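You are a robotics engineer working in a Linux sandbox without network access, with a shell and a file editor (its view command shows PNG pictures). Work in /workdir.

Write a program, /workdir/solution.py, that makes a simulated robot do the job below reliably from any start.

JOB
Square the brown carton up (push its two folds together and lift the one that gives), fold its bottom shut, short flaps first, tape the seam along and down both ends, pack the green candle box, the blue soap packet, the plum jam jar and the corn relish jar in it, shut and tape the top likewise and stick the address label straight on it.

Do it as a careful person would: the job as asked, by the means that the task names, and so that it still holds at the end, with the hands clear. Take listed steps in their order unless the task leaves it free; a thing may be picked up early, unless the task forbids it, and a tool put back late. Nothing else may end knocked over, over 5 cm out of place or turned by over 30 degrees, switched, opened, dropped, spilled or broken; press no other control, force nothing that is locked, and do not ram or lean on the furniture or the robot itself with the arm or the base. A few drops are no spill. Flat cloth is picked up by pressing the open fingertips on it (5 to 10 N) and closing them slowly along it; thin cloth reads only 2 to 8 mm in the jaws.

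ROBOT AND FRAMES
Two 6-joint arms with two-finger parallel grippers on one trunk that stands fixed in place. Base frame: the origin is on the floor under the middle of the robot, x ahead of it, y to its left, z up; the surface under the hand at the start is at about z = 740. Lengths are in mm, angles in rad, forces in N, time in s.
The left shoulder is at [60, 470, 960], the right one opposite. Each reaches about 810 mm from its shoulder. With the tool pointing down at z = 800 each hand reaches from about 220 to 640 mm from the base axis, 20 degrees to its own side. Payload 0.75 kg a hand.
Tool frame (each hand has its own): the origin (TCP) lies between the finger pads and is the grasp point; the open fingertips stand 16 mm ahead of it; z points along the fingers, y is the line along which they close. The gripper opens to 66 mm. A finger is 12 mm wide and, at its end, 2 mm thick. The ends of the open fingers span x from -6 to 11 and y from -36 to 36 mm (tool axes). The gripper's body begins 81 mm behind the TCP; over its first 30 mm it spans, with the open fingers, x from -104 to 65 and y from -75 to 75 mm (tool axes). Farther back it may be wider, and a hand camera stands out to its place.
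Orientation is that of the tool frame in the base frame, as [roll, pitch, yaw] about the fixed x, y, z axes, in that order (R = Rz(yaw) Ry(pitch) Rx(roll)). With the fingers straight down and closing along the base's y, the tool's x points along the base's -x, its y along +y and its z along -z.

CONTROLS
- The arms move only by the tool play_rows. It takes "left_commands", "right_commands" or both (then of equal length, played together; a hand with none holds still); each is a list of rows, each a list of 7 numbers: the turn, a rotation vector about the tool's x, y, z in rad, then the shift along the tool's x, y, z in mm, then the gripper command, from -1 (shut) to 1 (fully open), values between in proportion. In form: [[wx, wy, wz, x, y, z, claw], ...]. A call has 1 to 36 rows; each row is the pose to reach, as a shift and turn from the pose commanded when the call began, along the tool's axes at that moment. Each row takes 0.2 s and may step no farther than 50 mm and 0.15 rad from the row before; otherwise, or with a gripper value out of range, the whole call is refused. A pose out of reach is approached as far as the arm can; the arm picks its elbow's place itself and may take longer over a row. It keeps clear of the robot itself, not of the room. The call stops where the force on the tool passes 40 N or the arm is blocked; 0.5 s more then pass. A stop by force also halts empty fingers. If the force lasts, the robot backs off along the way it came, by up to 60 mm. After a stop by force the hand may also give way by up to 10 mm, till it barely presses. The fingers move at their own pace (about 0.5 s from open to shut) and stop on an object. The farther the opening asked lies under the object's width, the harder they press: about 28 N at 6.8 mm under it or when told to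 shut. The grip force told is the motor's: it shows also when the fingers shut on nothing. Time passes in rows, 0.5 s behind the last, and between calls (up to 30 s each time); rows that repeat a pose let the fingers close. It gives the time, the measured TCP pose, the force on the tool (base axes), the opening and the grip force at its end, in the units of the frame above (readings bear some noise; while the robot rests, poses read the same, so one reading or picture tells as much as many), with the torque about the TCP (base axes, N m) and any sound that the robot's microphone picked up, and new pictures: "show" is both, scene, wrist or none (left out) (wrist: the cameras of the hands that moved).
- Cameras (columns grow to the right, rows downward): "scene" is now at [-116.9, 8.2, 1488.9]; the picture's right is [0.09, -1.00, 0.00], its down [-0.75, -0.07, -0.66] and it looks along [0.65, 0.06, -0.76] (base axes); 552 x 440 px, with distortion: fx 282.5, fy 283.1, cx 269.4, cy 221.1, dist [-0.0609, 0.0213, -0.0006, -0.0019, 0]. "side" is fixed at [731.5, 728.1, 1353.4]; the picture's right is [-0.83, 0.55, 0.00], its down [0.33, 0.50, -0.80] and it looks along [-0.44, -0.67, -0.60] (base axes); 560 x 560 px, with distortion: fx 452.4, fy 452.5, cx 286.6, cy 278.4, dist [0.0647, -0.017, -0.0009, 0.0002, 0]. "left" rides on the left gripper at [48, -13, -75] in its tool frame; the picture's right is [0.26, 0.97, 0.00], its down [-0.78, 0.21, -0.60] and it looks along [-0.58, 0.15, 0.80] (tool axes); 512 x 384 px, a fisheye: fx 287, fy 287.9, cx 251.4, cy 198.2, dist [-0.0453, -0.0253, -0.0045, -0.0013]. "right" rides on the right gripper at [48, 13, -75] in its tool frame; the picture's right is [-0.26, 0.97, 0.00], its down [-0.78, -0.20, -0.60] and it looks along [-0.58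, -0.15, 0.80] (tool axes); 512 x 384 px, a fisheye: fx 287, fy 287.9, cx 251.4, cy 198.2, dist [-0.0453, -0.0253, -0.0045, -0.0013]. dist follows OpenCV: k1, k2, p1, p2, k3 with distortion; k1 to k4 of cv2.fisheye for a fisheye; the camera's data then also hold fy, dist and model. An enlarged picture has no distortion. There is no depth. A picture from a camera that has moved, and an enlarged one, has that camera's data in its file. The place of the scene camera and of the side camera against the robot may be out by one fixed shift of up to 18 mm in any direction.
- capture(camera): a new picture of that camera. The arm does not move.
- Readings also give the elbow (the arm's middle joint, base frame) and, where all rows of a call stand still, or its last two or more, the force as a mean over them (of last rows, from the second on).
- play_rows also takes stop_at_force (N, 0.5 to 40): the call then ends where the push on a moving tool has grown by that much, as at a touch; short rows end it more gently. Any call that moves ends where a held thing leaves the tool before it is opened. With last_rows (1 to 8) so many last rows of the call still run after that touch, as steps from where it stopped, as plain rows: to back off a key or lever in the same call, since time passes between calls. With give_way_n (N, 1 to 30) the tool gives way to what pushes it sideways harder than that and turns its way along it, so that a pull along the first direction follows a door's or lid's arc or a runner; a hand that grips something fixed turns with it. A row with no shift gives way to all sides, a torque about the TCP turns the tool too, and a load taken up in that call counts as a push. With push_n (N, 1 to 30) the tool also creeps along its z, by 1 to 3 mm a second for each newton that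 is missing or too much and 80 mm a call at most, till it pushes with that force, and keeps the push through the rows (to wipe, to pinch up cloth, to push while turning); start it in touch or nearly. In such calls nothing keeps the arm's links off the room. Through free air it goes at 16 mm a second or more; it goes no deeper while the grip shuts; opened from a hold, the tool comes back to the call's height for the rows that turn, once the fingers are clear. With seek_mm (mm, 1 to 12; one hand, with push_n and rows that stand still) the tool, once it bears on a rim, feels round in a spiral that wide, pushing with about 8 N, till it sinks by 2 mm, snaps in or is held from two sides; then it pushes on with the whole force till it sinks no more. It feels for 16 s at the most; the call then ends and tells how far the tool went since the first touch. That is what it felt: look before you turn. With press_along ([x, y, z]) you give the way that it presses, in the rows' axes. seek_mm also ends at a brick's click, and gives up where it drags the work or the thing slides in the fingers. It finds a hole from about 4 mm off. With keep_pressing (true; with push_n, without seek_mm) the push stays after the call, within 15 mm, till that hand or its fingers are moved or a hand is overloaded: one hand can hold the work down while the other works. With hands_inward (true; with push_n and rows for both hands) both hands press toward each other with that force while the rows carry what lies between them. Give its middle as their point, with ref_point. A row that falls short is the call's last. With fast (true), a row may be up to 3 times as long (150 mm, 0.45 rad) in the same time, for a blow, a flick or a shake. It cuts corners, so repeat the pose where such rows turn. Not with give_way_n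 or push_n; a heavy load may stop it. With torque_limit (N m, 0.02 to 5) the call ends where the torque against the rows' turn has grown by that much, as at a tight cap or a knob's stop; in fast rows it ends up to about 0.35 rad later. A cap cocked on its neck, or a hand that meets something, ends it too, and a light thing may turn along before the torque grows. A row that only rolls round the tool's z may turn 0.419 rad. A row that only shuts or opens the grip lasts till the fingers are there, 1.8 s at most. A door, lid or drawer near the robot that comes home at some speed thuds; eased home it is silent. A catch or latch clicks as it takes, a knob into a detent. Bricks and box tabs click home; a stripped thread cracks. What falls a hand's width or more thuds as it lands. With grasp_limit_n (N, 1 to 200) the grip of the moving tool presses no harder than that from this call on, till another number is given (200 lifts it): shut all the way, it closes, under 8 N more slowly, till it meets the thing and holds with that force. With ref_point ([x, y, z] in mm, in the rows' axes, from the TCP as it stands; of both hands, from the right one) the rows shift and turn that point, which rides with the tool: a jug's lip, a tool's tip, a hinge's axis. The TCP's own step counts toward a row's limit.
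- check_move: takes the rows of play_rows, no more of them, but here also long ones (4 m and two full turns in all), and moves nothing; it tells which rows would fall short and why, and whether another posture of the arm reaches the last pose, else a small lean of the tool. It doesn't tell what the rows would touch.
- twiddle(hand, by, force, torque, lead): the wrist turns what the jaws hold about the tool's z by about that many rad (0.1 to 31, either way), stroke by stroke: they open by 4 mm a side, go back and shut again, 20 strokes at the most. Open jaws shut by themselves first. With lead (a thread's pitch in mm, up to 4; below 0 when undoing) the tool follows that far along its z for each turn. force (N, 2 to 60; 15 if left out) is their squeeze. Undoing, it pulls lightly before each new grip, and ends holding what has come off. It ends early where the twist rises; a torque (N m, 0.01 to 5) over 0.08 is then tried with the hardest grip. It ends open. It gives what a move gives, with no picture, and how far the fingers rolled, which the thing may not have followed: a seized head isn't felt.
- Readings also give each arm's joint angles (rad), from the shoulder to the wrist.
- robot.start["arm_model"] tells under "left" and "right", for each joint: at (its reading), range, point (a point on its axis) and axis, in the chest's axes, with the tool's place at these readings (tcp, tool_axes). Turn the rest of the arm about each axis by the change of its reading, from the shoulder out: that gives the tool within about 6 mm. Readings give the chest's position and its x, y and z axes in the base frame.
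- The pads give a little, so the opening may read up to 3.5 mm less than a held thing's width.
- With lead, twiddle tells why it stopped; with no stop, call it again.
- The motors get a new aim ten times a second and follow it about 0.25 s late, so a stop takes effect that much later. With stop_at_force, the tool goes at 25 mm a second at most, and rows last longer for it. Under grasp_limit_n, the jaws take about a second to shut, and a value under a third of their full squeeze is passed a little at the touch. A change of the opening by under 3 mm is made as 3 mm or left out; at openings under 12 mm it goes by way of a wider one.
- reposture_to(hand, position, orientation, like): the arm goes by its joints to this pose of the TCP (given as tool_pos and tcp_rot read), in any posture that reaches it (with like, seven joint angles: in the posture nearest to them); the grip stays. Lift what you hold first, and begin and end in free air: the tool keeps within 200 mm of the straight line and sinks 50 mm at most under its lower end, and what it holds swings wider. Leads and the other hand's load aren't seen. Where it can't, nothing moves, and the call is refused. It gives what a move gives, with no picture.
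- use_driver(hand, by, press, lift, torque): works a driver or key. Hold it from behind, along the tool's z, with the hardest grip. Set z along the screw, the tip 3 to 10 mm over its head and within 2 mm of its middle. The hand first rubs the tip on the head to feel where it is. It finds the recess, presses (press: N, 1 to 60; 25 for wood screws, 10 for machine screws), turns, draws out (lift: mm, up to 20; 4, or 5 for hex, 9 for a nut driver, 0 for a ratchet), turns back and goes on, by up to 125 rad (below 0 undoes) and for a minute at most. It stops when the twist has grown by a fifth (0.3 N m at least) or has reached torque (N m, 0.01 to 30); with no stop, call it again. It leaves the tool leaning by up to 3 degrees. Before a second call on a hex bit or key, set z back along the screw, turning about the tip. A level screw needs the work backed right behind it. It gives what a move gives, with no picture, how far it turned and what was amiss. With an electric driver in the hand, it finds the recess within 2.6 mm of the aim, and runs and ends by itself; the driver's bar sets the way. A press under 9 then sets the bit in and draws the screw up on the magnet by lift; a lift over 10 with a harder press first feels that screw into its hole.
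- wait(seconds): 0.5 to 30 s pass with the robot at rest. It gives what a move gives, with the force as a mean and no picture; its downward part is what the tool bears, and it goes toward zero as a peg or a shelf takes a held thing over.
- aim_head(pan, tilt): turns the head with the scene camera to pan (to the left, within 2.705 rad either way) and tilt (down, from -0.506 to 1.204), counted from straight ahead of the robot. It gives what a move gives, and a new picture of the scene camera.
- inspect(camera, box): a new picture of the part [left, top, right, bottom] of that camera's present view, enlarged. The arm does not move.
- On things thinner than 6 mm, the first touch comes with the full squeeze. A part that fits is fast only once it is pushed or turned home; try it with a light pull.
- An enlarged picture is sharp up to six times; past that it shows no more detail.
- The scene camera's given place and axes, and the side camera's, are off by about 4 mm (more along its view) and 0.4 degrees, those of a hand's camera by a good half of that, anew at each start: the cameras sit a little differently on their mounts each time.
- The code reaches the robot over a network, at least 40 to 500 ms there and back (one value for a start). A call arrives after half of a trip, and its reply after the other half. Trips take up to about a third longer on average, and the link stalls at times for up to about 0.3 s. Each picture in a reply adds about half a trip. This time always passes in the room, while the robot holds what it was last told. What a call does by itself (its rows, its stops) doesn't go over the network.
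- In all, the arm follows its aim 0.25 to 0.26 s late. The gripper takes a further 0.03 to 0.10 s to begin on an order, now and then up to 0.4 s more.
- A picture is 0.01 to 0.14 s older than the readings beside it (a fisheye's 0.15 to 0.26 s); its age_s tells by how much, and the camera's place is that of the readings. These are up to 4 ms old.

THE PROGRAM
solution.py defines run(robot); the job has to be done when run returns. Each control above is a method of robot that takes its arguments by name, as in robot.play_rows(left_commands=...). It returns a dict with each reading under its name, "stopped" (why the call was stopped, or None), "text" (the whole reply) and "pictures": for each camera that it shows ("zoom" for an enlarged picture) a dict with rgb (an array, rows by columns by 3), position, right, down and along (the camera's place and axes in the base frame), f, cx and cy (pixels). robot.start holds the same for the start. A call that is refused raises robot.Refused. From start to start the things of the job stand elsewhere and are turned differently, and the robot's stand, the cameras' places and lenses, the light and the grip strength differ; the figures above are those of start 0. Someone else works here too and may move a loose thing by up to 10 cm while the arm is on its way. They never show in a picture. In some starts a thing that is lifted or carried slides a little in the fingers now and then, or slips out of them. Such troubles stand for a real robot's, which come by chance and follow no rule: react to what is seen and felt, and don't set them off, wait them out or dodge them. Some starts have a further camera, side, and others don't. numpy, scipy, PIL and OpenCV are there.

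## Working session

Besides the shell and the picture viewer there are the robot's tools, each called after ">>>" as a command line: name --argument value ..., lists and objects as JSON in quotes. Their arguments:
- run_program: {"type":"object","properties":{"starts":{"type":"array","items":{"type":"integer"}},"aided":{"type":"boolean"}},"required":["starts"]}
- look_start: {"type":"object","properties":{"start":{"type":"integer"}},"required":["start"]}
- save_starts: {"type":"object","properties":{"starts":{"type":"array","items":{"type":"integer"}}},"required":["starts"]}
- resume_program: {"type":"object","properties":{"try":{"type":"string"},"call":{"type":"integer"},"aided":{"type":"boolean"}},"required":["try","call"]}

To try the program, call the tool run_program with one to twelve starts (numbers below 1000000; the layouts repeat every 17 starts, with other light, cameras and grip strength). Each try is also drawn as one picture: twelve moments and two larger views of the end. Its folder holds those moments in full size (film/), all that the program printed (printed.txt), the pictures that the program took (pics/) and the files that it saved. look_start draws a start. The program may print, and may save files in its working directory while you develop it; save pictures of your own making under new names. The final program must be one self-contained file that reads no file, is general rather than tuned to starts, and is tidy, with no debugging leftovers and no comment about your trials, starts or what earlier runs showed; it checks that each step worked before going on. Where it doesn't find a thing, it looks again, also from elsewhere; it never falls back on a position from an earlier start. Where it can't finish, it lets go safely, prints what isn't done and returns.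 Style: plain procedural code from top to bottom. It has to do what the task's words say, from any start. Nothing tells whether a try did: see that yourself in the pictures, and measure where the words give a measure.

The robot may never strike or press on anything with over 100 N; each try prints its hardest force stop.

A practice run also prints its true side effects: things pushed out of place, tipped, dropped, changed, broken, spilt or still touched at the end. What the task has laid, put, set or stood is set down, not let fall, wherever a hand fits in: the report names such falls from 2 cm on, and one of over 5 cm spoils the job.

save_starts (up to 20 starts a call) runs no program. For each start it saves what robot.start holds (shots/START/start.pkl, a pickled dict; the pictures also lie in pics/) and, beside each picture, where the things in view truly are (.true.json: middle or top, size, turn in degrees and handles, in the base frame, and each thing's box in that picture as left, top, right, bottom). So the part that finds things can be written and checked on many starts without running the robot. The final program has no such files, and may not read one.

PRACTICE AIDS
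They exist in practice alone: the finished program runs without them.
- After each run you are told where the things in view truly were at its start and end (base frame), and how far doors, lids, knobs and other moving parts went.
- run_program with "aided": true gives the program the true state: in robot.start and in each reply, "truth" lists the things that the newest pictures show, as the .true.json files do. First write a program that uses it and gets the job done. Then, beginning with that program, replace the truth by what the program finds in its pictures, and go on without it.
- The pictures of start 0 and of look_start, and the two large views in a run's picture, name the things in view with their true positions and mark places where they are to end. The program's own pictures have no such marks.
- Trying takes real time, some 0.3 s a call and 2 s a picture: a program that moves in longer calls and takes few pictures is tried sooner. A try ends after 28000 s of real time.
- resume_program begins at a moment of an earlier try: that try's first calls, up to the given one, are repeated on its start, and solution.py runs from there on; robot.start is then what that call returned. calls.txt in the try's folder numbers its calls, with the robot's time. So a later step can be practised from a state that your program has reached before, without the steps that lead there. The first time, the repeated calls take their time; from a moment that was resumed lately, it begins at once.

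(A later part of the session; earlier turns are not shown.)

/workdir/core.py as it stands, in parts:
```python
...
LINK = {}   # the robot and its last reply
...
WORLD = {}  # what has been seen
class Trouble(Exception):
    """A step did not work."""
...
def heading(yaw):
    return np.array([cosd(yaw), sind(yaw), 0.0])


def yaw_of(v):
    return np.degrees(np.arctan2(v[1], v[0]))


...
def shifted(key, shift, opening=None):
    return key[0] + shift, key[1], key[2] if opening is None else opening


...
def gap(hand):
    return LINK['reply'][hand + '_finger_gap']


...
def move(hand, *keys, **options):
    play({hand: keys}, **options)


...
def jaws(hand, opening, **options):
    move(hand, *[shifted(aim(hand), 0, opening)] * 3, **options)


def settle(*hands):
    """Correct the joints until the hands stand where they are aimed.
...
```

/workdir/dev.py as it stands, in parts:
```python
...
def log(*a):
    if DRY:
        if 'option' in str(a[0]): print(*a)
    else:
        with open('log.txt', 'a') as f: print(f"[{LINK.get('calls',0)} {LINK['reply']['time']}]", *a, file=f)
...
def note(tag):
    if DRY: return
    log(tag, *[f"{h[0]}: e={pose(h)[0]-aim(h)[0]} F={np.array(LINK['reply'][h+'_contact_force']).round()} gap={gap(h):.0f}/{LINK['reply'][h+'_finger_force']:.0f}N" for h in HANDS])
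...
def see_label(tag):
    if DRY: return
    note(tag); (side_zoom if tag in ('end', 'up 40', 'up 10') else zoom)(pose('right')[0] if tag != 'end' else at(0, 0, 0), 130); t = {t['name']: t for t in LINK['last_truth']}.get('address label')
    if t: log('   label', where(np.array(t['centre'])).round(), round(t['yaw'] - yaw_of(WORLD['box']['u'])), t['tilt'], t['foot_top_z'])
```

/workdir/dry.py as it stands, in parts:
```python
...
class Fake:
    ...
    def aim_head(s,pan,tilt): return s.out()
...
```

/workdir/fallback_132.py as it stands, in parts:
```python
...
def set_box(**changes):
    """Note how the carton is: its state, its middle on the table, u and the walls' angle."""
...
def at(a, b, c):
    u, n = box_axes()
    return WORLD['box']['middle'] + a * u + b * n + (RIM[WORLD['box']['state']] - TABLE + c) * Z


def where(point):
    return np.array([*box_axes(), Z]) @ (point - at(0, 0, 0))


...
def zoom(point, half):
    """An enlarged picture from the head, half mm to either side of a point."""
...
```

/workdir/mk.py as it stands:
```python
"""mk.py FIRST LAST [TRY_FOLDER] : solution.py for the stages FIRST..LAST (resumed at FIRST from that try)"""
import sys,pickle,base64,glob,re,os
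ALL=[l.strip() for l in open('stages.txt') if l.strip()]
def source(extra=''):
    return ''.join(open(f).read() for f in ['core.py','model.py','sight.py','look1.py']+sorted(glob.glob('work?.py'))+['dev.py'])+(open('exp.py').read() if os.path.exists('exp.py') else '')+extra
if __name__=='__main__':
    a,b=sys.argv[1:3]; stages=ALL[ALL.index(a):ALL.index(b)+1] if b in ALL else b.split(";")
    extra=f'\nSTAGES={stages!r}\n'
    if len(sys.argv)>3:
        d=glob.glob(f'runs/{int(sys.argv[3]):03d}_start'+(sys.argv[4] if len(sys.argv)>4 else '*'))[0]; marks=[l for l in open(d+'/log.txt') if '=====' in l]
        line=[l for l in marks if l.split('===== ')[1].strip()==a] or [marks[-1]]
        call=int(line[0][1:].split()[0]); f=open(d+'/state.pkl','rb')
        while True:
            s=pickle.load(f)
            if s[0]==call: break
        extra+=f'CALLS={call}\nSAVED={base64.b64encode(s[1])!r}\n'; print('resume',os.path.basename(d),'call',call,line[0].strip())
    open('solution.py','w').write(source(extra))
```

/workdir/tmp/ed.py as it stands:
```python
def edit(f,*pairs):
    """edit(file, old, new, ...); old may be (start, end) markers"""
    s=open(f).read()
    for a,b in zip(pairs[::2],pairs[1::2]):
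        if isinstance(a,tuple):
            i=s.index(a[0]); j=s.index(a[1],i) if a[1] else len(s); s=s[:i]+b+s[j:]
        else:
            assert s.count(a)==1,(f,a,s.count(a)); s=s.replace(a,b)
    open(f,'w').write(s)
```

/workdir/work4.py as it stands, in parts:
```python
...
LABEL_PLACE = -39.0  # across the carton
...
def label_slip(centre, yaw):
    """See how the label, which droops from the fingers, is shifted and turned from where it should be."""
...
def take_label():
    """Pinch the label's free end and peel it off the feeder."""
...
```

```bash
cd /workdir && cmp solution.py fallback_132.py && echo same && grep -n "def take_label" -A 75 work4.py
```

```text
same
92:def take_label():
93-    """Pinch the label's free end and peel it off the feeder."""
94-    keys = approach({'right': lambda: [labelling_keys(slant, tilt, flip) for tilt in (10, 22, 30)
95-                                       for slant in (25, 10, 40, 2) for flip in (1, -1)]},
96-                    lambda: look_at('address label'), ('carton', 'arm', 'feeder'))['right']
97-    move('right', keys[1], step=10)
98-    settle('right'); see_label('at')
99-    ahead = heading(WORLD['things']['address label'][1] + 90)
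100-    for back in (0, 4, 8):  # jaws that do not shut have caught the feeder's bar as well
101-        WORLD['label'] = keys, at(back, LABEL_PLACE, 0), yaw_of(WORLD['box']['u'])
102-        move('right', *[shifted(keys[1], 3 * Z - back * ahead, opening) for opening in (20, 20, 0, 0, 0, 0)])
103-        note('shut')
104-        if gap('right') < 2.8:
105-            return move('right', *keys[2:5], step=10)
106-        jaws('right', 20)
107-    WORLD['label'] = None
108-    raise Trouble('the fingers do not shut on the label')
109-
110-
111-def raise_label():
112-    jaws('right', 0)
113-    nudge('right', max(0, TABLE + 205 - aim('right')[0][2]) * Z, step=10)
114-
115-
116-def lay_label():
117-    """The right hand lays the label down from its far end on, and the left one holds it there."""
118-    park('left')
119-    if not WORLD['label']:
120-        take_label()
121-    keys, planned, yaw = WORLD['label']
122-    move('right', *keys[5:7], step=16)
123-    settle('right'); see_label('over')
124-    shift, twist = label_slip(planned + 75 * Z, yaw - 90)
125-    look_at_carton()
126-    u, n = box_axes()
127-    R = turn(Z, yaw_of(u) - yaw - twist)
128-    laid = at(0, LABEL_PLACE, 0) + R @ (keys[7][0] - planned - shift), R @ keys[7][1], 0
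129-    move('right', *[shifted(laid, (up - 10) * Z + up**2 / 170 * u) for up in (70, 55, 40, 25, 10)], step=6); see_label('up 10')
130-    press = approach({'left': pressing_options}, look_at_carton, ('carton',))['left']
131-    move('left', press[1], step=8)
132-    bear('left', 14); see_label('held')
133-
134-
135-def let_label_go():
136-    WORLD['label'] = None
137-    move('right', *[shifted(aim('right'), 8 * Z, 16)] * 2)
138-    withdraw('right', 60, step=8); see_label('gone')
139-    park('right')
140-    ease('left')
141-    nudge('left', 32 * Z, step=10)
142-
143-
144-def press_label():
145-    keys = approach({'left': pressing_options}, look_at_carton)['left']
146-    for i in range(0, len(keys), 3):
147-        move('left', *keys[i:i + 2], step=10)
148-        bear('left', 11)
149-        ease('left')
150-        move('left', keys[i + 2], step=15)
151-    withdraw('left', 50)
152-    park('left'); see_label('end')
153-    check_label()
```

```bash
cd /workdir && ls runs/135_start83 runs/135_start83/pics | head -80; grep -v "heard: rip" runs/135_start83/log.txt | tail -60 | cut -c1-220
```

```text
runs/135_start83:
calls.txt
film
film.png
forces.pkl
log.txt
pics
printed.txt
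solution.py
state.pkl
truth.pkl

runs/135_start83/pics:
000_left.json
000_left.png
000_right.json
000_right.png
000_scene.json
000_scene.png
000_side.json
000_side.png
004_scene.json
004_scene.png
005_zoom.json
005_zoom.png
006_zoom.json
006_zoom.png
007_zoom.json
007_zoom.png
008_zoom.json
008_zoom.png
009_zoom.json
009_zoom.png
013_left.json
013_left.png
017_left.json
017_left.png
023_left.json
023_left.png
027_left.json
027_left.png
031_left.json
031_left.png
040_right.json
040_right.png
044_right.json
044_right.png
050_right.json
050_right.png
054_right.json
054_right.png
058_right.json
058_right.png
062_zoom.json
062_zoom.png
063_zoom.json
063_zoom.png
064_zoom.json
064_zoom.png
066_zoom.json
066_zoom.png
067_zoom.json
067_zoom.png
072_zoom.json
072_zoom.png
076_zoom.json
076_zoom.png
086_scene.json
086_scene.png
[0 0.0] ===== survey
[4 11.3] look [367. -21.] yaw 105 wall 2 m 0.86 err [-0. 13.  0.  0.] 
[5 11.3] look [367. -21.] yaw 105 wall 2 m 0.84 err [-0. 13. -0.  0.] 
[6 11.3]    saw tape [594. 392. -80.] m 0.74
[6 11.3]    saw candle [299. 472.  -5.] m 0.87 err [-1. 17.  3.]
[6 11.3]    saw soap [ 453.  314. -118.] m 0.67 err [ 3. 16. -5.]
[6 11.3]    saw jam [332. 367.   0.] m 0.48 err [19. 32.  0.]
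[6 11.3]    saw relish [271. 264.  -0.] m 0.76 err [-3. 12.  0.]
[7 11.3]    saw address [ 401. -333. -126.] m 0.89 err [ 0. 10.  0.]
[8 11.3]    saw leaflet [ 680. -129.   -5.] m 0.42
[8 11.3] ===== calibrate
[46 109.6] look [367. -21.] yaw 105 wall 2 m 0.86 err [-0. 13. -0.  0.] 
[46 109.6]    view left [-11.   -3.2   5.    1.1  -1.1  -0.7] [ -2.5 -11.9   0.    2.   -0.6   0.5] 0.78
[46 109.6]    view left [-9.6  3.4  6.5  1.1  0.8 -1.5] [ 0.8 -8.4  4.   1.4  0.3  0. ] 0.91
[46 109.6]    view left [ 0.3  5.8  3.6  1.6 -0.7  0.3] [-0.8 -3.9  3.1  0.9 -0.3 -0.2] 0.87
[46 109.6]    view left [-1.5 15.6 -0.9  1.2  0.1  0.3] [ 0.  -0.2  0.5  0.1  0.1  0.1] 0.89
[46 109.6]    view left [-5.1 10.3  6.4 -0.9 -0.8 -0.6] [ 0.2 -0.9 -0.4  0.2 -0.2 -0.1] 0.93
[46 109.6]    view right [-0.  14.6 -4.3  1.7  2.1 -1. ] [ 2.4  0.5  0.4 -0.2  0.6  0.1] 0.92
[46 109.6]    view right [-3.8 11.7 -1.9  2.5  1.8 -1.7] [-0.  -2.7  0.1  0.6 -0.   0.1] 0.82
[46 109.6]    view right [-2.5 13.2  5.7  0.6 -0.2 -3. ] [-3.7 -0.6  2.6 -0.2 -0.7 -0.7] 0.69
[46 109.6]    view right [ 4.7 10.8  1.2  1.3  1.5 -2.8] [ 2.6 -0.4 -1.2  0.2  0.6  0.1] 0.86
[46 109.6]    view right [-2.5 13.5  0.3  1.8  1.4 -1.7] [-0.1 -0.6  0.5  0.  -0.1  0.1] 0.91
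[46 109.6]    view scene [11.   3.9  0.2  0.   0.6 -0.4] [ 4.  -3.1  3.6  0.2  0.4  0.1] 0.95
[47 109.6] look [371. -33.] yaw 105 wall 2 m 0.96 err [4. 1. 0. 0.] 
[48 109.6]    saw tape [594. 378. -80.] m 0.71
[48 109.6]    saw candle [303. 457.  -5.] m 0.76 err [3. 2. 3.]
[48 109.6]    saw soap [ 455.  301. -117.] m 0.63 err [ 5.  3. -4.]
[48 109.6]    saw jam [315. 336.   0.] m 0.54 err [2. 1. 0.]
[48 109.6]    saw relish [275. 251.   0.] m 0.75 err [ 1. -1.  0.]
[49 109.6]    saw address [ 405. -341. -126.] m 0.91 err [4. 2. 0.]
[50 109.6]    saw leaflet [ 681. -140.   -5.] m 0.39
[50 109.6] ===== label_test()
[50 109.6]    label_test() right option 18/24 margin 0.18 q4 0.55 elbow 1.26 {}
[53 126.3]    saw address [ 405. -341. -126.] m 0.91 err [4. 2. 0.]
[56 129.8] at l: e=[-0.6 -1.1 -2. ] F=[4. 1. 2.] gap=66/0N r: e=[ 0.   0.4 -0.4] F=[-2.  0.  3.] gap=36/0N
[57 129.8]    label [-206. -283.  -28.] -168 0 [814.0, 816.0]
[58 132.2] shut l: e=[-0.6 -1.1 -2. ] F=[4. 1. 2.] gap=66/0N r: e=[ 0.6  1.9 -1.7] F=[ 8.  2. -5.] gap=14/33N
[60 140.0] shut l: e=[-0.6 -1.1 -2. ] F=[4. 1. 1.] gap=66/0N r: e=[-0.1  0.8 -0.2] F=[  4.   1. -10.] gap=12/34N
[62 148.1] shut l: e=[-0.6 -1.1 -2. ] F=[3. 2. 2.] gap=66/0N r: e=[-0.6 -0.4 -0.8] F=[ 2.  1. -9.] gap=11/33N
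[63 149.3] TROUBLE the fingers do not shut on the label
```

```bash
cd /workdir && sed -n 1,92p work4.py; cat runs/135_start83/calls.txt | tail -16 | cut -c1-200; grep -n "def label_test" -A 25 runs/135_start83/solution.py
```

```text
# ------------------------------------------------------ the top and the label

LABEL_PLACE = -39.0  # across the carton


def far_flap_keys(azimuth, lean, flip):
    """The shut left fingers fold the far flap and hold it on their own side of the seam."""
    R = slanting(azimuth, lean, flip)
    keys = [tips_at(on_short_flap(1, b, r, fold), R, 0)
            for fold, b, r in ((0, 0, 66), (25, 0, 62), (45, 5, 58), (70, 18, 56), (90, 28, 55), (102, 28, 55))]
    return [shifted(keys[0], 25 * box_axes()[0] + 8 * Z), *keys, shifted(keys[-1], 110 * Z + 10 * box_axes()[1])]


def shut_top():
    """The goods lie under the far flap, so that one is held until the back flap covers it."""
    for _ in range(2):
        if abs(yaw_of(WORLD['box']['u']) - taping_place()[1]) > 7:
            do_if_possible((turn_to, taping_place()[1]))
    keys = approach({'left': lambda: [far_flap_keys(azimuth, lean, flip) for azimuth in (215, 235)
                                      for lean in (35, 28) for flip in (1, -1)],
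                     'right': lambda: [creasing_keys(-1, 0, roll, flip)
                                       for roll in (0, 10, -10, -20) for flip in (1, -1)]}, look_at_carton)
    play({h: k[1:7] for h, k in keys.items()}, step=6)
    set_box(folds=[-40, 95, -40, 92])
    note('short flaps'); peek()
    finish_crease('right', keys['right'], 7)
    back = approach({'right': lambda: [back_flap_keys(-45)]}, look_at_carton, ('carton',))['right']
    move('right', *back[1:-5], step=7)
    set_box(folds=[-40, 90, 88, 92])
    note('back flap'); peek()
    move('left', keys['left'][-1], step=15)
    front = approach({'left': lambda: front_flap_options(-45)}, look_at_carton)['left']
    move('left', *front[1:], step=7)
    hold_seam(back[-5:])


def label_key(centre, yaw, slant, flip, tilt, opening):
    """The key that has the flat label by the right corner of its free end."""
    right, ahead = heading(yaw), heading(yaw + 90)
    R = axes((ahead * sind(slant) - right * cosd(slant)) * cosd(tilt) - Z * sind(tilt), flip * Z)
    return tips_at(centre - 43 * ahead + 16 * right, R, opening)


def labelling_keys(slant, tilt, flip):
    centre, yaw = WORLD['things']['address label']
    pinch, ahead = label_key(centre, yaw, slant, flip, tilt, 36), heading(yaw + 90)
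    there = label_key(at(0, LABEL_PLACE, 0), yaw_of(WORLD['box']['u']) - 90, slant, flip, 4, 0)
    return [shifted(pinch, -45 * pinch[1][:, 2] * [1, 1, 0] - 15 * ahead), pinch, shifted(pinch, 10 * Z - 10 * ahead, 0),
            shifted(pinch, 40 * Z - 20 * ahead, 0), shifted(pinch, 130 * Z - 20 * ahead, 0),
            shifted(there, 110 * Z), shifted(there, 75 * Z), shifted(there, 10 * Z)]


def pressing_options():
    """Two left fingertips press on each quarter of the label."""
    places = [at(a, LABEL_PLACE + b, -6) for a, b in ((28, 10), (-28, 10), (-28, -20), (28, -20))]
    return [[tips_at(place + up * Z, R, 27) for place in places for up in (32, 0, 32)]
            for R in (slanting(-90, lean, flip) for lean in (15, 25, 35) for flip in (1, -1))]


def label_slip(centre, yaw):
    """See how the label, which droops from the fingers, is shifted and turned from where it should be."""
    def model(x):
        ends = np.cumsum([-57 * Y, *[28.5 * turn(X, -share * x[3]) @ Y for share in (0, 0.7, 1.1, 1.25)]], 0)
        strips = np.array([[end + 38 * s * X for end in ends[i:i + 2] for s in (1, -1)] for i in range(4)])
        return list(centre + [x[0], x[1], 0] + strips @ (turn(Z, yaw + x[2]) @ turn(Y, x[4])).T)

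    picture = zoom(centre, 140)
    x, _, match = fit(picture, evidence(picture, like_paper(picture)), model, [0, 0, 0, 24, -4], [8, 8, 8, 6, 2],
                      (40, 30, 20, 12, 8, 5, 4, 4))
    log('   label in hand', x, round(match, 2))
    if match > 0.3:
        return np.append(x[:2] - np.clip(x[:2], -5, 5), 0), x[2]
    place, turned = WORLD['things']['address label']
    if find(zoom(place, 180), 'address label', place, [turned], 40) > 0.3:
        WORLD['label'] = None
        raise Trouble('the label is still on the feeder')
    return np.zeros(3), 0


def check_label():
    picture, yaw = look_at_carton(), yaw_of(WORLD['box']['u']) - 90
    up = (RIM['upright'] + 2 - TABLE - LOOKS['address label'][1]) * Z
    x, match, _ = locate(picture, 2 * like_paper(picture) - 1, lambda x: [thing_parts('address label', x)[0] + up],
                         [(*at(0, LABEL_PLACE, 0)[:2], yaw + more) for more in (0, -15, 15)], [30, 30, 15], 40)
    log('   label on top', where(np.r_[x[:2], 0])[:2], round(x[2] - yaw, 1), round(match, 2))
    if match < 0.5 or abs(x[2] - yaw) > 8:
        raise Trouble('the label is not straight on the carton')


def take_label():
49 111.2 s inspect
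50 111.4 s inspect
51 119.3 s play_rows
52 126.3 s play_rows
53 126.5 s inspect
54 127.4 s play_rows
55 128.2 s play_rows
56 129.8 s play_rows
57 129.9 s inspect
58 132.2 s play_rows
59 133.4 s play_rows
60 140.0 s play_rows
61 141.4 s play_rows
62 148.1 s play_rows
63 149.3 s play_rows
64 151.7 s aim_head
2679:def label_test():
2680-    global look_at
2681-    set_box(state='upright', middle=WORLD['station'], u=heading(42), wall=90, folds=[90] * 4)
2682-    l = look_at
2683-    def look_at(name):
2684-        l(name); c, y = WORLD['things'][name]; set_thing(name, [*(c + 7 * heading(y + 90))[:2], y])
2685-    take_label()
2686-    keys, planned, yaw = WORLD['label']
2687-    move('right', *keys[5:7], step=16); settle('right'); see_label('over'); log('planned', where(planned)); label_slip(planned + 75 * Z, yaw - 90)
2688-    zoom(WORLD['things']['address label'][0], 150)
2689-    print([(t['name'], t['centre']) for t in LINK['last_truth'] if 'feeder' in t['name']])
2690-def finish(): LINK['robot'].aim_head(pan=2.0, tilt=0)
2691-
2692-STAGES=['survey', 'calibrate', 'label_test()']
```

```bash
cd /workdir && python3 - <<'E'
from PIL import Image
ims=[Image.open('runs/135_start83/pics/'+n) for n in ('072_zoom.png','076_zoom.png','086_scene.png')]
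print([i.size for i in ims])
W=sum(i.size[0] for i in ims);H=max(i.size[1] for i in ims)
m=Image.new('RGB',(W,H));x=0
for i in ims: m.paste(i,(x,0));x+=i.size[0]
m.save('tmp/m.png')
E
ls runs/135_start83/film
```

```text
[(552, 443), (552, 443), (552, 440)]
00_0s.png
01_13s.png
02_31s.png
03_43s.png
04_54s.png
05_69s.png
06_87s.png
07_99s.png
08_111s.png
09_126s.png
10_149s.png
11_152s.png
```

View /workdir/tmp/m.png

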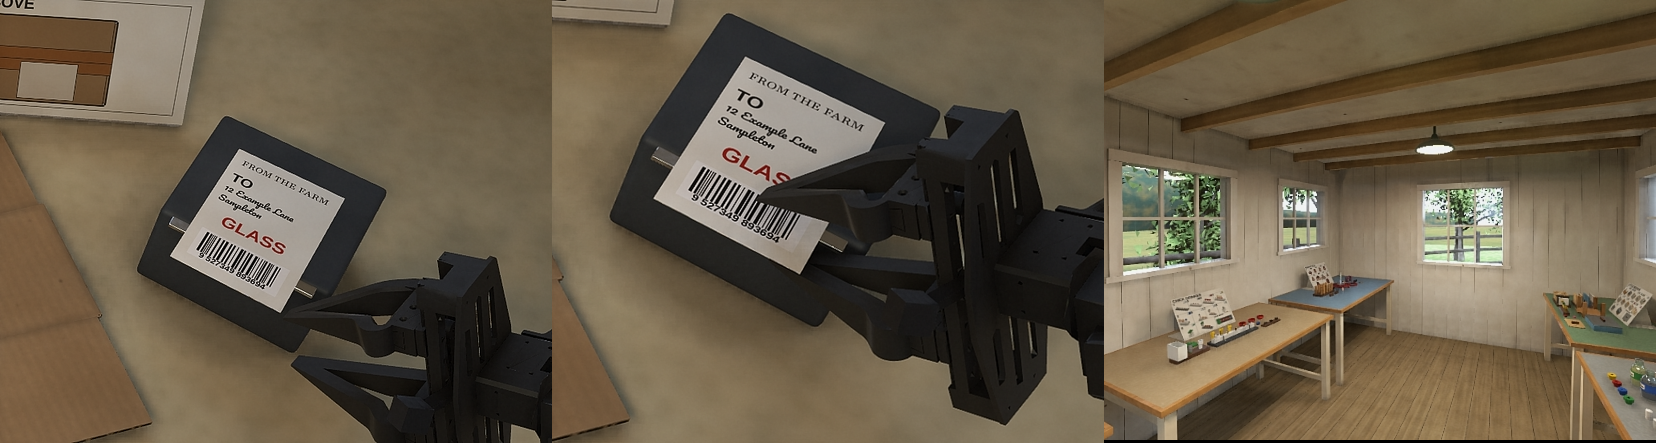

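```bash
cd /workdir && export OMP_NUM_THREADS=1 && python3 - <<'E'
exec(open('tmp/ed.py').read())
old='''    for back in (0, 4, 8):  # jaws that do not shut have caught the feeder's bar as well
        WORLD['label'] = keys, at(back, LABEL_PLACE, 0), yaw_of(WORLD['box']['u'])
        move('right', *[shifted(keys[1], 3 * Z - back * ahead, opening) for opening in (20, 20, 0, 0, 0, 0)])
        note('shut')
        if gap('right') < 2.8:
            return move('right', *keys[2:5], step=10)
        jaws('right', 20)
    WORLD['label'] = None
    raise Trouble('the fingers do not shut on the label')
'''
new='''    for back in (0, 4, 8):  # jaws that do not shut have caught the feeder's bar as well
        jaws('right', 20)
        WORLD['label'] = keys, at(back, LABEL_PLACE, 0), yaw_of(WORLD['box']['u'])
        move('right', *[shifted(keys[1], 3 * Z - back * ahead, opening) for opening in (20, 20, 0, 0, 0, 0)])
        note('shut')
        if gap('right') < 2.8:
            break
    move('right', *keys[2:5], step=10)
'''
edit('work4.py', old, new)
E
cat > exp.py <<'E'
def label_test():
    set_box(state='upright', middle=WORLD['station'], u=heading(42), wall=90, folds=[90] * 4)
    take_label()
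    keys, planned, yaw = WORLD['label']
    move('right', *keys[5:7], step=16); settle('right'); see_label('over'); log('planned', where(planned)); label_slip(planned + 75 * Z, yaw - 90)
    zoom(WORLD['things']['address label'][0], 150)
    print([(t['name'], t['centre']) for t in LINK['last_truth'] if 'feeder' in t['name']])
def finish(): LINK['robot'].aim_head(pan=2.0, tilt=0)
E
grep -n "def jaws" -A 8 core.py; python3 mk.py "survey;calibrate;label_test()"; diff <(grep -n "" fallback_132.py | cut -d: -f2- | sed -n '/^def take_label/,/^def raise_label/p') <(sed -n '/^def take_label/,/^def raise_label/p' work4.py)
```

```text
301:def jaws(hand, opening, **options):
302-    move(hand, *[shifted(aim(hand), 0, opening)] * 3, **options)
303-
304-
305-def settle(*hands):
306-    """Correct the joints until the hands stand where they are aimed.
307-
308-    What a joint is off after it has turned back is half put down to its friction.
309-    """
7,9c7,15
<     settle('right')
<     WORLD['label'] = keys, at(0, LABEL_PLACE, 0), yaw_of(WORLD['box']['u'])
<     move('right', *[shifted(keys[1], 3 * Z, opening) for opening in (20, 20, 0, 0, 0)])
---
>     settle('right'); see_label('at')
>     ahead = heading(WORLD['things']['address label'][1] + 90)
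>     for back in (0, 4, 8):  # jaws that do not shut have caught the feeder's bar as well
>         jaws('right', 20)
>         WORLD['label'] = keys, at(back, LABEL_PLACE, 0), yaw_of(WORLD['box']['u'])
>         move('right', *[shifted(keys[1], 3 * Z - back * ahead, opening) for opening in (20, 20, 0, 0, 0, 0)])
>         note('shut')
>         if gap('right') < 2.8:
>             breakTraceback (most recent call last):
  File "/workdir/mk.py", line 7, in <module>
    a,b=sys.argv[1:3]; stages=ALL[ALL.index(a):ALL.index(b)+1] if b in ALL else b.split(";")
    ^^^
ValueError: not enough values to unpack (expected 2, got 1)
```

```bash
cd /workdir && export OMP_NUM_THREADS=1 && cat mk.py; python3 mk.py survey "survey;calibrate;label_test()"; tail -30 solution.py | cut -c1-160
```

```text
"""mk.py FIRST LAST [TRY_FOLDER] : solution.py for the stages FIRST..LAST (resumed at FIRST from that try)"""
import sys,pickle,base64,glob,re,os
ALL=[l.strip() for l in open('stages.txt') if l.strip()]
def source(extra=''):
    return ''.join(open(f).read() for f in ['core.py','model.py','sight.py','look1.py']+sorted(glob.glob('work?.py'))+['dev.py'])+(open('exp.py').read() if os.path.exists('exp.py') else '')+extra
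if __name__=='__main__':
    a,b=sys.argv[1:3]; stages=ALL[ALL.index(a):ALL.index(b)+1] if b in ALL else b.split(";")
    extra=f'\nSTAGES={stages!r}\n'
    if len(sys.argv)>3:
        d=glob.glob(f'runs/{int(sys.argv[3]):03d}_start'+(sys.argv[4] if len(sys.argv)>4 else '*'))[0]; marks=[l for l in open(d+'/log.txt') if '=====' in l]
        line=[l for l in marks if l.split('===== ')[1].strip()==a] or [marks[-1]]
        call=int(line[0][1:].split()[0]); f=open(d+'/state.pkl','rb')
        while True:
            s=pickle.load(f)
            if s[0]==call: break
        extra+=f'CALLS={call}\nSAVED={base64.b64encode(s[1])!r}\n'; print('resume',os.path.basename(d),'call',call,line[0].strip())
    open('solution.py','w').write(source(extra))
def check(hand, keys):
    Q = trace(hand, [aim(hand), *keys], ARM[hand]['q'])
    if Q is None: return
    c = clearances(hand, Q, 22, ('carton',)); c = {n: round(v.min()) for n, v in c.items() if v.min() < 10 and (n != 'stand' or v.min() < -12)}
    m = min(map(joint_margin, Q)); b = np.abs(Q[:, 4]).min()
    if min([0,*[v + 12 * (n in ('stand', 'arm')) - 10 * (n == 'leaflet') for n, v in c.items()]]) < -6 or m < 0.1 or b < 0.15 or Q[:,2].min()-CRANK < 0.35: log(
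def see_roller(P=None):
    if not DRY: (zoom if P is not None and where(P)[0] < 0 else side_zoom)(pose('left')[0] + pose('left')[1] @ WORLD['hold'][0] if P is None else P, 130)
DRY_WIDTH = {'take_gun': 22}
def see_goods():
    if DRY: return
    for t in LINK['robot'].capture(camera='left').get('truth', []):
        if t['name'] in GOODS and t['name'] not in WORLD['blocks']: log('   in', t['name'], where(np.array(t['centre'])).round(), round(wrap(t['yaw'] - yaw_of(W
FAULTS = set()
def fault(tag):
    if tag in FAULTS: FAULTS.remove(tag); raise Trouble('made-up fault ' + tag)
def see_label(tag):
    if DRY: return
    note(tag); (side_zoom if tag in ('end', 'up 40', 'up 10') else zoom)(pose('right')[0] if tag != 'end' else at(0, 0, 0), 130); t = {t['name']: t for t in LIN
    if t: log('   label', where(np.array(t['centre'])).round(), round(t['yaw'] - yaw_of(WORLD['box']['u'])), t['tilt'], t['foot_top_z'])
def label_test():
    set_box(state='upright', middle=WORLD['station'], u=heading(42), wall=90, folds=[90] * 4)
    take_label()
    keys, planned, yaw = WORLD['label']
    move('right', *keys[5:7], step=16); settle('right'); see_label('over'); log('planned', where(planned)); label_slip(planned + 75 * Z, yaw - 90)
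    zoom(WORLD['things']['address label'][0], 150)
    print([(t['name'], t['centre']) for t in LINK['last_truth'] if 'feeder' in t['name']])
def finish(): LINK['robot'].aim_head(pan=2.0, tilt=0)

STAGES=['survey', 'calibrate', 'label_test()']
```

>>> run_program --starts '[83,186,124,240]' --aided true

```text
start 83: the program ran to its end; ended at 149 s after 69 calls; force stops 0; side effects: farm label is still touched; picture: runs/136_start83/film.png
truly, at the start (base frame, mm): brown carton middle [345.0, 48.0, 742.0], turned -75.0 degrees; green candle box middle [300.0, 455.0, 760.0], turned -8.0 degrees; brown carton inside top [302.0, 36.0, 828.0], turned -75.0 degrees; blue soap packet middle [450.0, 298.0, 755.0], turned -113.0 degrees; plum jam jar middle [313.0, 335.0, 773.0], turned -75.0 degrees; corn relish jar middle [274.0, 252.0, 773.0], turned -113.0 degrees; address label middle [401.0, -343.0, 815.0], turned -126.0 degrees; brown carton back wall middle [389.0, -116.0, 752.0], turned to 178.0 degrees (shut 90.0, open 0.0); brown carton left wall middle [336.0, 81.0, 749.0], turned to 2.0 degrees (shut 90.0, open 0.0); brown carton front bottom flap middle [254.0, 23.0, 742.0], turned to 0.0 degrees (shut 90.0, open 0.0); brown carton back bottom flap middle [299.0, -141.0, 752.0], turned to 0.0 degrees (shut 90.0, open 0.0); brown carton left bottom flap middle [249.0, 58.0, 749.0], turned to 0.0 degrees (shut 90.0, open 0.0); brown carton front top flap middle [435.0, 72.0, 742.0], turned to 0.0 degrees (shut 90.0, open 0.0); brown carton back top flap middle [480.0, -92.0, 752.0], turned to 0.0 degrees (shut 90.0, open 0.0); brown carton left top flap middle [422.0, 105.0, 749.0], turned to 0.0 degrees (shut 90.0, open 0.0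); brown carton right top flap middle [485.0, -127.0, 745.0], turned to -0.0 degrees (shut 90.0, open 0.0)
truly, at the end (base frame, mm): brown carton middle [345.0, 48.0, 742.0], turned -75.0 degrees; green candle box middle [300.0, 455.0, 760.0], turned -8.0 degrees; brown carton inside top [302.0, 36.0, 828.0], turned -75.0 degrees; blue soap packet middle [450.0, 298.0, 755.0], turned -113.0 degrees; plum jam jar middle [313.0, 335.0, 773.0], turned -75.0 degrees; corn relish jar middle [274.0, 252.0, 773.0], turned -113.0 degrees; address label middle [389.0, -30.0, 899.0], turned -47.0 degrees; brown carton back wall middle [389.0, -116.0, 752.0], turned to 178.0 degrees (shut 90.0, open 0.0); brown carton back bottom flap middle [299.0, -141.0, 752.0], turned to 0.0 degrees (shut 90.0, open 0.0); brown carton back top flap middle [480.0, -92.0, 752.0], turned to 0.0 degrees (shut 90.0, open 0.0); brown carton right top flap middle [485.0, -127.0, 745.0], turned to -0.0 degrees (shut 90.0, open 0.0); brown carton left wall middle [336.0, 81.0, 749.0], turned to 2.0 degrees (shut 90.0, open 0.0); brown carton front bottom flap middle [254.0, 23.0, 742.0], turned to 0.0 degrees (shut 90.0, open 0.0); brown carton front top flap middle [435.0, 72.0, 742.0], turned to 0.0 degrees (shut 90.0, open 0.0); brown carton left bottom flap middle [249.0, 58.0, 749.0], turned to 0.0 degrees (shut 90.0, open 0.0); brown carton left top flap middle [422.0, 105.0, 749.0], turned to 0.0 degrees (shut 90.0, open 0.0)
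truly, parts that move: brown carton back wall turns from 90 (shut) to 0 (open) degrees: 178 at the start, 178 to 178 on the way, 178 at the end; brown carton left wall turns from 90 (shut) to 0 (open) degrees: 2 at the start, 2 to 2 on the way, 2 at the end; brown carton front bottom flap turns from 90 (shut) to 0 (open) degrees: 0 at the start, 0 to 0 on the way, 0 at the end; brown carton back bottom flap turns from 90 (shut) to 0 (open) degrees: 0 at the start, 0 to 0 on the way, 0 at the end; brown carton left bottom flap turns from 90 (shut) to 0 (open) degrees: 0 at the start, 0 to 0 on the way, 0 at the end; brown carton front top flap turns from 90 (shut) to 0 (open) degrees: 0 at the start, 0 to 0 on the way, 0 at the end; brown carton back top flap turns from 90 (shut) to 0 (open) degrees: 0 at the start, 0 to 0 on the way, 0 at the end; brown carton left top flap turns from 90 (shut) to 0 (open) degrees: 0 at the start, 0 to 0 on the way, 0 at the end
[]
done 145.7

start 186: the program ran to its end; ended at 149 s after 68 calls; force stops 0; side effects: farm label is still touched; picture: runs/136_start186/film.png
truly, at the start (base frame, mm): brown carton middle [359.0, 124.0, 742.0], turned -88.0 degrees; green candle box middle [450.0, 439.0, 760.0], turned -88.0 degrees; brown carton inside top [315.0, 122.0, 828.0], turned -88.0 degrees; blue soap packet middle [396.0, 326.0, 755.0], turned 16.0 degrees; plum jam jar middle [299.0, 486.0, 773.0], turned -104.0 degrees; corn relish jar middle [288.0, 373.0, 773.0], turned 111.0 degrees; address label middle [448.0, -246.0, 815.0], turned -77.0 degrees; brown carton back bottom flap middle [272.0, -49.0, 752.0], turned to 0.0 degrees (shut 90.0, open 0.0); brown carton front bottom flap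 middle [266.0, 121.0, 742.0], turned to 0.0 degrees (shut 90.0, open 0.0); brown carton back wall middle [365.0, -46.0, 752.0], turned to 178.0 degrees (shut 90.0, open 0.0); brown carton left bottom flap middle [268.0, 156.0, 749.0], turned to 0.0 degrees (shut 90.0, open 0.0); brown carton left wall middle [358.0, 159.0, 749.0], turned to 2.0 degrees (shut 90.0, open 0.0); brown carton back top flap middle [459.0, -42.0, 752.0], turned to 0.0 degrees (shut 90.0, open 0.0); brown carton front top flap middle [453.0, 127.0, 742.0], turned to 0.0 degrees (shut 90.0, open 0.0); brown carton left top flap middle [448.0, 162.0, 749.0], turned to 0.0 degrees (shut 90.0, open 0.0); red tape gun middle [585.0, 490.0, 769.0], turned -95.0 degrees
truly, at the end (base frame, mm): green candle box middle [450.0, 439.0, 760.0], turned -88.0 degrees; brown carton inside top [315.0, 122.0, 828.0], turned -88.0 degrees; blue soap packet middle [396.0, 326.0, 755.0], turned 16.0 degrees; plum jam jar middle [299.0, 486.0, 773.0], turned -104.0 degrees; corn relish jar middle [288.0, 373.0, 773.0], turned 111.0 degrees; address label middle [394.0, -20.0, 902.0], turned -47.0 degrees; brown carton back wall middle [365.0, -46.0, 752.0], turned to 178.0 degrees (shut 90.0, open 0.0); brown carton back top flap middle [459.0, -42.0, 752.0], turned to 0.0 degrees (shut 90.0, open 0.0); brown carton back bottom flap middle [272.0, -49.0, 752.0], turned to 0.0 degrees (shut 90.0, open 0.0); label feeder middle [474.0, -240.0, 777.0], turned -77.0 degrees; brown carton front top flap middle [453.0, 127.0, 742.0], turned to 0.0 degrees (shut 90.0, open 0.0); brown carton front bottom flap middle [266.0, 121.0, 742.0], turned to 0.0 degrees (shut 90.0, open 0.0); brown carton left wall middle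 [358.0, 159.0, 749.0], turned to 2.0 degrees (shut 90.0, open 0.0); brown carton left top flap middle [448.0, 162.0, 749.0], turned to 0.0 degrees (shut 90.0, open 0.0); brown carton left bottom flap middle [268.0, 156.0, 749.0], turned to 0.0 degrees (shut 90.0, open 0.0); leaflet middle [743.0, 64.0, 873.0], turned -86.0 degrees
truly, parts that move: brown carton back bottom flap turns from 90 (shut) to 0 (open) degrees: 0 at the start, 0 to 0 on the way, 0 at the end; brown carton front bottom flap turns from 90 (shut) to 0 (open) degrees: 0 at the start, 0 to 0 on the way, 0 at the end; brown carton back wall turns from 90 (shut) to 0 (open) degrees: 178 at the start, 178 to 178 on the way, 178 at the end; brown carton left bottom flap turns from 90 (shut) to 0 (open) degrees: 0 at the start, 0 to 0 on the way, 0 at the end; brown carton left wall turns from 90 (shut) to 0 (open) degrees: 2 at the start, 2 to 2 on the way, 2 at the end; brown carton back top flap turns from 90 (shut) to 0 (open) degrees: 0 at the start, 0 to 0 on the way, 0 at the end; brown carton front top flap turns from 90 (shut) to 0 (open) degrees: 0 at the start, 0 to 0 on the way, 0 at the end; brown carton left top flap turns from 90 (shut) to 0 (open) degrees: 0 at the start, 0 to 0 on the way, 0 at the end
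[('label feeder', [474.0, -240.0, 777.0])]
done 144.7

start 124: the program ran to its end; ended at 123 s after 64 calls; force stops 0; side effects: farm label is still touched; picture: runs/136_start124/film.png
truly, at the start (base frame, mm): brown carton middle [315.0, 105.0, 742.0], turned -90.0 degrees; green candle box middle [301.0, 426.0, 760.0], turned 119.0 degrees; brown carton inside top [270.0, 105.0, 828.0], turned -90.0 degrees; blue soap packet middle [302.0, 311.0, 755.0], turned -111.0 degrees; plum jam jar middle [205.0, 405.0, 773.0], turned -90.0 degrees; corn relish jar middle [205.0, 305.0, 773.0], turned -90.0 degrees; address label middle [395.0, -300.0, 815.0], turned -90.0 degrees; label feeder middle [421.0, -300.0, 777.0], turned -90.0 degrees; red tape gun middle [450.0, 406.0, 769.0], turned -82.0 degrees; brown carton left wall middle [315.0, 140.0, 749.0], turned to 2.0 degrees (shut 90.0, open 0.0); brown carton left top flap middle [405.0, 140.0, 749.0], turned to 0.0 degrees (shut 90.0, open 0.0); brown carton left bottom flap middle [225.0, 140.0, 749.0], turned to 0.0 degrees (shut 90.0, open 0.0)
truly, at the end (base frame, mm): green candle box middle [301.0, 426.0, 760.0], turned 119.0 degrees; brown carton inside top [270.0, 105.0, 828.0], turned -90.0 degrees; blue soap packet middle [302.0, 311.0, 755.0], turned -111.0 degrees; plum jam jar middle [205.0, 405.0, 773.0], turned -90.0 degrees; corn relish jar middle [205.0, 305.0, 773.0], turned -90.0 degrees; address label middle [392.0, -32.0, 900.0], turned -48.0 degrees; brown carton back top flap middle [409.0, -65.0, 752.0], turned to 0.0 degrees (shut 90.0, open 0.0); brown carton right top flap middle [405.0, -100.0, 745.0], turned to -0.0 degrees (shut 90.0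, open 0.0); brown carton back wall middle [315.0, -65.0, 752.0], turned to 178.0 degrees (shut 90.0, open 0.0); brown carton right wall middle [315.0, -100.0, 745.0], turned to 2.0 degrees (shut 90.0, open 0.0); brown carton back bottom flap middle [221.0, -65.0, 752.0], turned to 0.0 degrees (shut 90.0, open 0.0); brown carton right bottom flap middle [225.0, -100.0, 745.0], turned to -0.0 degrees (shut 90.0, open 0.0); brown carton front top flap middle [409.0, 105.0, 742.0], turned to 0.0 degrees (shut 90.0, open 0.0); label feeder middle [421.0, -300.0, 777.0], turned -90.0 degrees; brown carton left top flap middle [405.0, 140.0, 749.0], turned to 0.0 degrees (shut 90.0, open 0.0); brown carton left wall middle [315.0, 140.0, 749.0], turned to 2.0 degrees (shut 90.0, open 0.0)
truly, parts that move: brown carton left wall turns from 90 (shut) to 0 (open) degrees: 2 at the start, 2 to 2 on the way, 2 at the end; brown carton left top flap turns from 90 (shut) to 0 (open) degrees: 0 at the start, 0 to 0 on the way, 0 at the end; brown carton left bottom flap turns from 90 (shut) to 0 (open) degrees: 0 at the start, 0 to 0 on the way, 0 at the end; brown carton front top flap turns from 90 (shut) to 0 (open) degrees: 0 at the start, 0 to 0 on the way, 0 at the end; brown carton back top flap turns from 90 (shut) to 0 (open) degrees: 0 at the start, 0 to 0 on the way, 0 at the end; brown carton back wall turns from 90 (shut) to 0 (open) degrees: 178 at the start, 178 to 178 on the way, 178 at the end; brown carton right top flap turns from 90 (shut) to 0 (open) degrees: -0 at the start, -0 to -0 on the way, -0 at the end; brown carton front bottom flap turns from 90 (shut) to 0 (open) degrees: 0 at the start, 0 to 0 on the way, 0 at the end
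[('label feeder', [421.0, -300.0, 777.0])]
done 120.0

start 240: the program ran to its end; ended at 148 s after 65 calls; force stops 0; side effects: farm label is still touched; picture: runs/136_start240/film.png
truly, at the start (base frame, mm): green candle box middle [463.0, 357.0, 760.0], turned -48.0 degrees; brown carton inside top [382.0, 7.0, 828.0], turned -86.0 degrees; blue soap packet middle [468.0, 209.0, 755.0], turned 14.0 degrees; plum jam jar middle [332.0, 316.0, 773.0], turned -75.0 degrees; corn relish jar middle [377.0, 233.0, 773.0], turned -95.0 degrees; address label middle [472.0, -403.0, 815.0], turned -129.0 degrees; brown carton front bottom flap middle [332.0, 4.0, 742.0], turned to 0.0 degrees (shut 90.0, open 0.0); brown carton back bottom flap middle [345.0, -166.0, 752.0], turned to 0.0 degrees (shut 90.0, open 0.0); brown carton left bottom flap middle [334.0, 39.0, 749.0], turned to 0.0 degrees (shut 90.0, open 0.0); brown carton back wall middle [439.0, -159.0, 752.0], turned to 178.0 degrees (shut 90.0, open 0.0); brown carton left wall middle [423.0, 46.0, 749.0], turned to 2.0 degrees (shut 90.0, open 0.0); brown carton right bottom flap middle [351.0, -201.0, 745.0], turned to -0.0 degrees (shut 90.0, open 0.0); brown carton right wall middle [441.0, -194.0, 745.0], turned to 2.0 degrees (shut 90.0, open 0.0); brown carton front top flap middle [520.0, 17.0, 742.0], turned to 0.0 degrees (shut 90.0, open 0.0); brown carton back top flap middle [532.0, -152.0, 752.0], turned to 0.0 degrees (shut 90.0, open 0.0); brown carton left top flap middle [513.0, 52.0, 749.0], turned to 0.0 degrees (shut 90.0, open 0.0)
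truly, at the end (base frame, mm): green candle box middle [463.0, 357.0, 760.0], turned -48.0 degrees; brown carton inside top [382.0, 7.0, 828.0], turned -86.0 degrees; blue soap packet middle [468.0, 209.0, 755.0], turned 14.0 degrees; plum jam jar middle [332.0, 316.0, 773.0], turned -75.0 degrees; corn relish jar middle [377.0, 233.0, 773.0], turned -95.0 degrees; address label middle [392.0, -26.0, 901.0], turned -47.0 degrees; brown carton back bottom flap middle [345.0, -166.0, 752.0], turned to 0.0 degrees (shut 90.0, open 0.0); brown carton back wall middle [439.0, -159.0, 752.0], turned to 178.0 degrees (shut 90.0, open 0.0); brown carton front bottom flap middle [332.0, 4.0, 742.0], turned to 0.0 degrees (shut 90.0, open 0.0); brown carton right bottom flap middle [351.0, -201.0, 745.0], turned to -0.0 degrees (shut 90.0, open 0.0); brown carton left bottom flap middle [334.0, 39.0, 749.0], turned to 0.0 degrees (shut 90.0, open 0.0); brown carton right wall middle [441.0, -194.0, 745.0], turned to 2.0 degrees (shut 90.0, open 0.0); brown carton left wall middle [423.0, 46.0, 749.0], turned to 2.0 degrees (shut 90.0, open 0.0); brown carton back top flap middle [532.0, -152.0, 752.0], turned to 0.0 degrees (shut 90.0, open 0.0); brown carton front top flap middle [520.0, 17.0, 742.0], turned to 0.0 degrees (shut 90.0, open 0.0); brown carton right top flap middle [531.0, -187.0, 745.0], turned to -0.0 degrees (shut 90.0, open 0.0)
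truly, parts that move: brown carton front bottom flap turns from 90 (shut) to 0 (open) degrees: 0 at the start, 0 to 0 on the way, 0 at the end; brown carton back bottom flap turns from 90 (shut) to 0 (open) degrees: 0 at the start, 0 to 0 on the way, 0 at the end; brown carton left bottom flap turns from 90 (shut) to 0 (open) degrees: 0 at the start, 0 to 0 on the way, 0 at the end; brown carton back wall turns from 90 (shut) to 0 (open) degrees: 178 at the start, 178 to 178 on the way, 178 at the end; brown carton left wall turns from 90 (shut) to 0 (open) degrees: 2 at the start, 2 to 2 on the way, 2 at the end; brown carton right bottom flap turns from 90 (shut) to 0 (open) degrees: -0 at the start, -0 to -0 on the way, -0 at the end; brown carton right wall turns from 90 (shut) to 0 (open) degrees: 2 at the start, 2 to 2 on the way, 2 at the end; brown carton front top flap turns from 90 (shut) to 0 (open) degrees: 0 at the start, 0 to 0 on the way, 0 at the end
[]
done 144.4
```

```bash
cd /workdir && export OMP_NUM_THREADS=1 && for s in 83 186 124 240; do echo == $s; sed -n '/===== label_test/,$p' runs/136_start$s/log.txt | grep -v "heard: rip" | sed 's/ l: e=.*r: e=/ r: e=/' | cut -c1-150; done
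```

```text
== 83
[50 109.7] ===== label_test()
[50 109.7]    label_test() right option 18/24 margin 0.18 q4 0.55 elbow 1.26 {}
[53 126.6]    saw address [ 405. -341. -126.] m 0.91 err [4. 2. 0.]
[59 132.7] at r: e=[-0.3 -0.7 -1.1] F=[2. 1. 2.] gap=36/0N
[60 132.7]    label [-206. -283.  -28.] -168 0 [814.0, 816.0]
[62 136.8] shut r: e=[-0.4  0.3  2.5] F=[7. 1. 0.] gap=0/33N
[65 145.7] over r: e=[0.7 0.2 0.7] F=[-6. -2.  1.] gap=0/33N
[66 145.7]    label [ -6. -41.  56.] -89 24 [876.0, 922.0]
[66 145.7] planned [  0. -39.   0.]
[67 145.7]    label in hand [-4.7  0.6 -0.6 18.5 -4.6] 0.45
[68 145.7] ===== end
== 186
[50 114.0] ===== label_test()
[50 114.0]    label_test() right option 0/24 margin 0.36 q4 1.34 elbow 1.54 {}
[52 123.7]    saw address [ 444. -250.  -78.] m 0.85 err [-4. -4. -1.]
[58 131.2] at r: e=[ 0.2 -0.1  0.4] F=[ 3. -1. -4.] gap=36/0N
[59 131.2]    label [-106. -242.  -28.] -119 0 [814.0, 816.0]
[61 135.6] shut r: e=[-0.1  0.3  1.1] F=[ 4.  0. -1.] gap=0/26N
[64 144.7] over r: e=[ 1.  -0.1 -0.7] F=[-4. -3.  2.] gap=0/26N
[65 144.7]    label [  5. -38.  59.] -89 20 [884.0, 919.0]
[65 144.7] planned [  0. -39.   0.]
[66 144.7]    label in hand [-2.7  3.5  0.9 19.9 -3.3] 0.93
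[67 144.7] ===== end
== 124
[48 95.8] ===== label_test()
[48 95.8]    label_test() right option 2/24 margin 0.25 q4 1.40 elbow 1.26 {}
[50 103.1]    saw address [ 398. -298.  -90.] m 0.92 err [3. 2. 0.]
[54 107.3] at r: e=[-0.1  1.1  0.5] F=[-2.  0. -2.] gap=36/0N
[55 107.3]    label [-182. -247.  -28.] -132 0 [814.0, 816.0]
[57 110.9] shut r: e=[0.2 1.2 0.7] F=[ 4. -1. -0.] gap=0/33N
[60 120.0] over r: e=[ 0.  -0.6 -0.4] F=[-5. -3.  1.] gap=0/33N
[61 120.0]    label [ -5. -46.  57.] -90 23 [877.0, 922.0]
[61 120.0] planned [  0. -39.   0.]
[62 120.0]    label in hand [-2.6 -1.1 -1.8 19.3 -5.1] 0.41
[63 120.0] ===== end
== 240
[48 113.7] ===== label_test()
[48 113.7]    label_test() right option 8/24 margin 0.26 q4 0.63 elbow 1.54 {}
[51 125.8]    saw address [ 474. -400. -129.] m 0.90 err [2. 3. 0.]
[55 130.6] at r: e=[-0.1  0.3  0.6] F=[-1. -1.  4.] gap=36/0N
[56 130.6]    label [-193. -375.  -28.] -171 0 [814.0, 816.0]
[58 134.7] shut r: e=[-2.3  0.9  3.3] F=[-7. -2.  3.] gap=0/33N
[61 144.4] over r: e=[ 1.3 -0.1  0.4] F=[-4. -3.  1.] gap=0/32N
[62 144.4]    label [ -1. -41.  57.] -89 24 [877.0, 923.0]
[62 144.4] planned [  0. -39.   0.]
[63 144.4]    label in hand [ -2.3   4.4   0.5  18.4 -11.8] 0.86
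[64 144.4] ===== end
```

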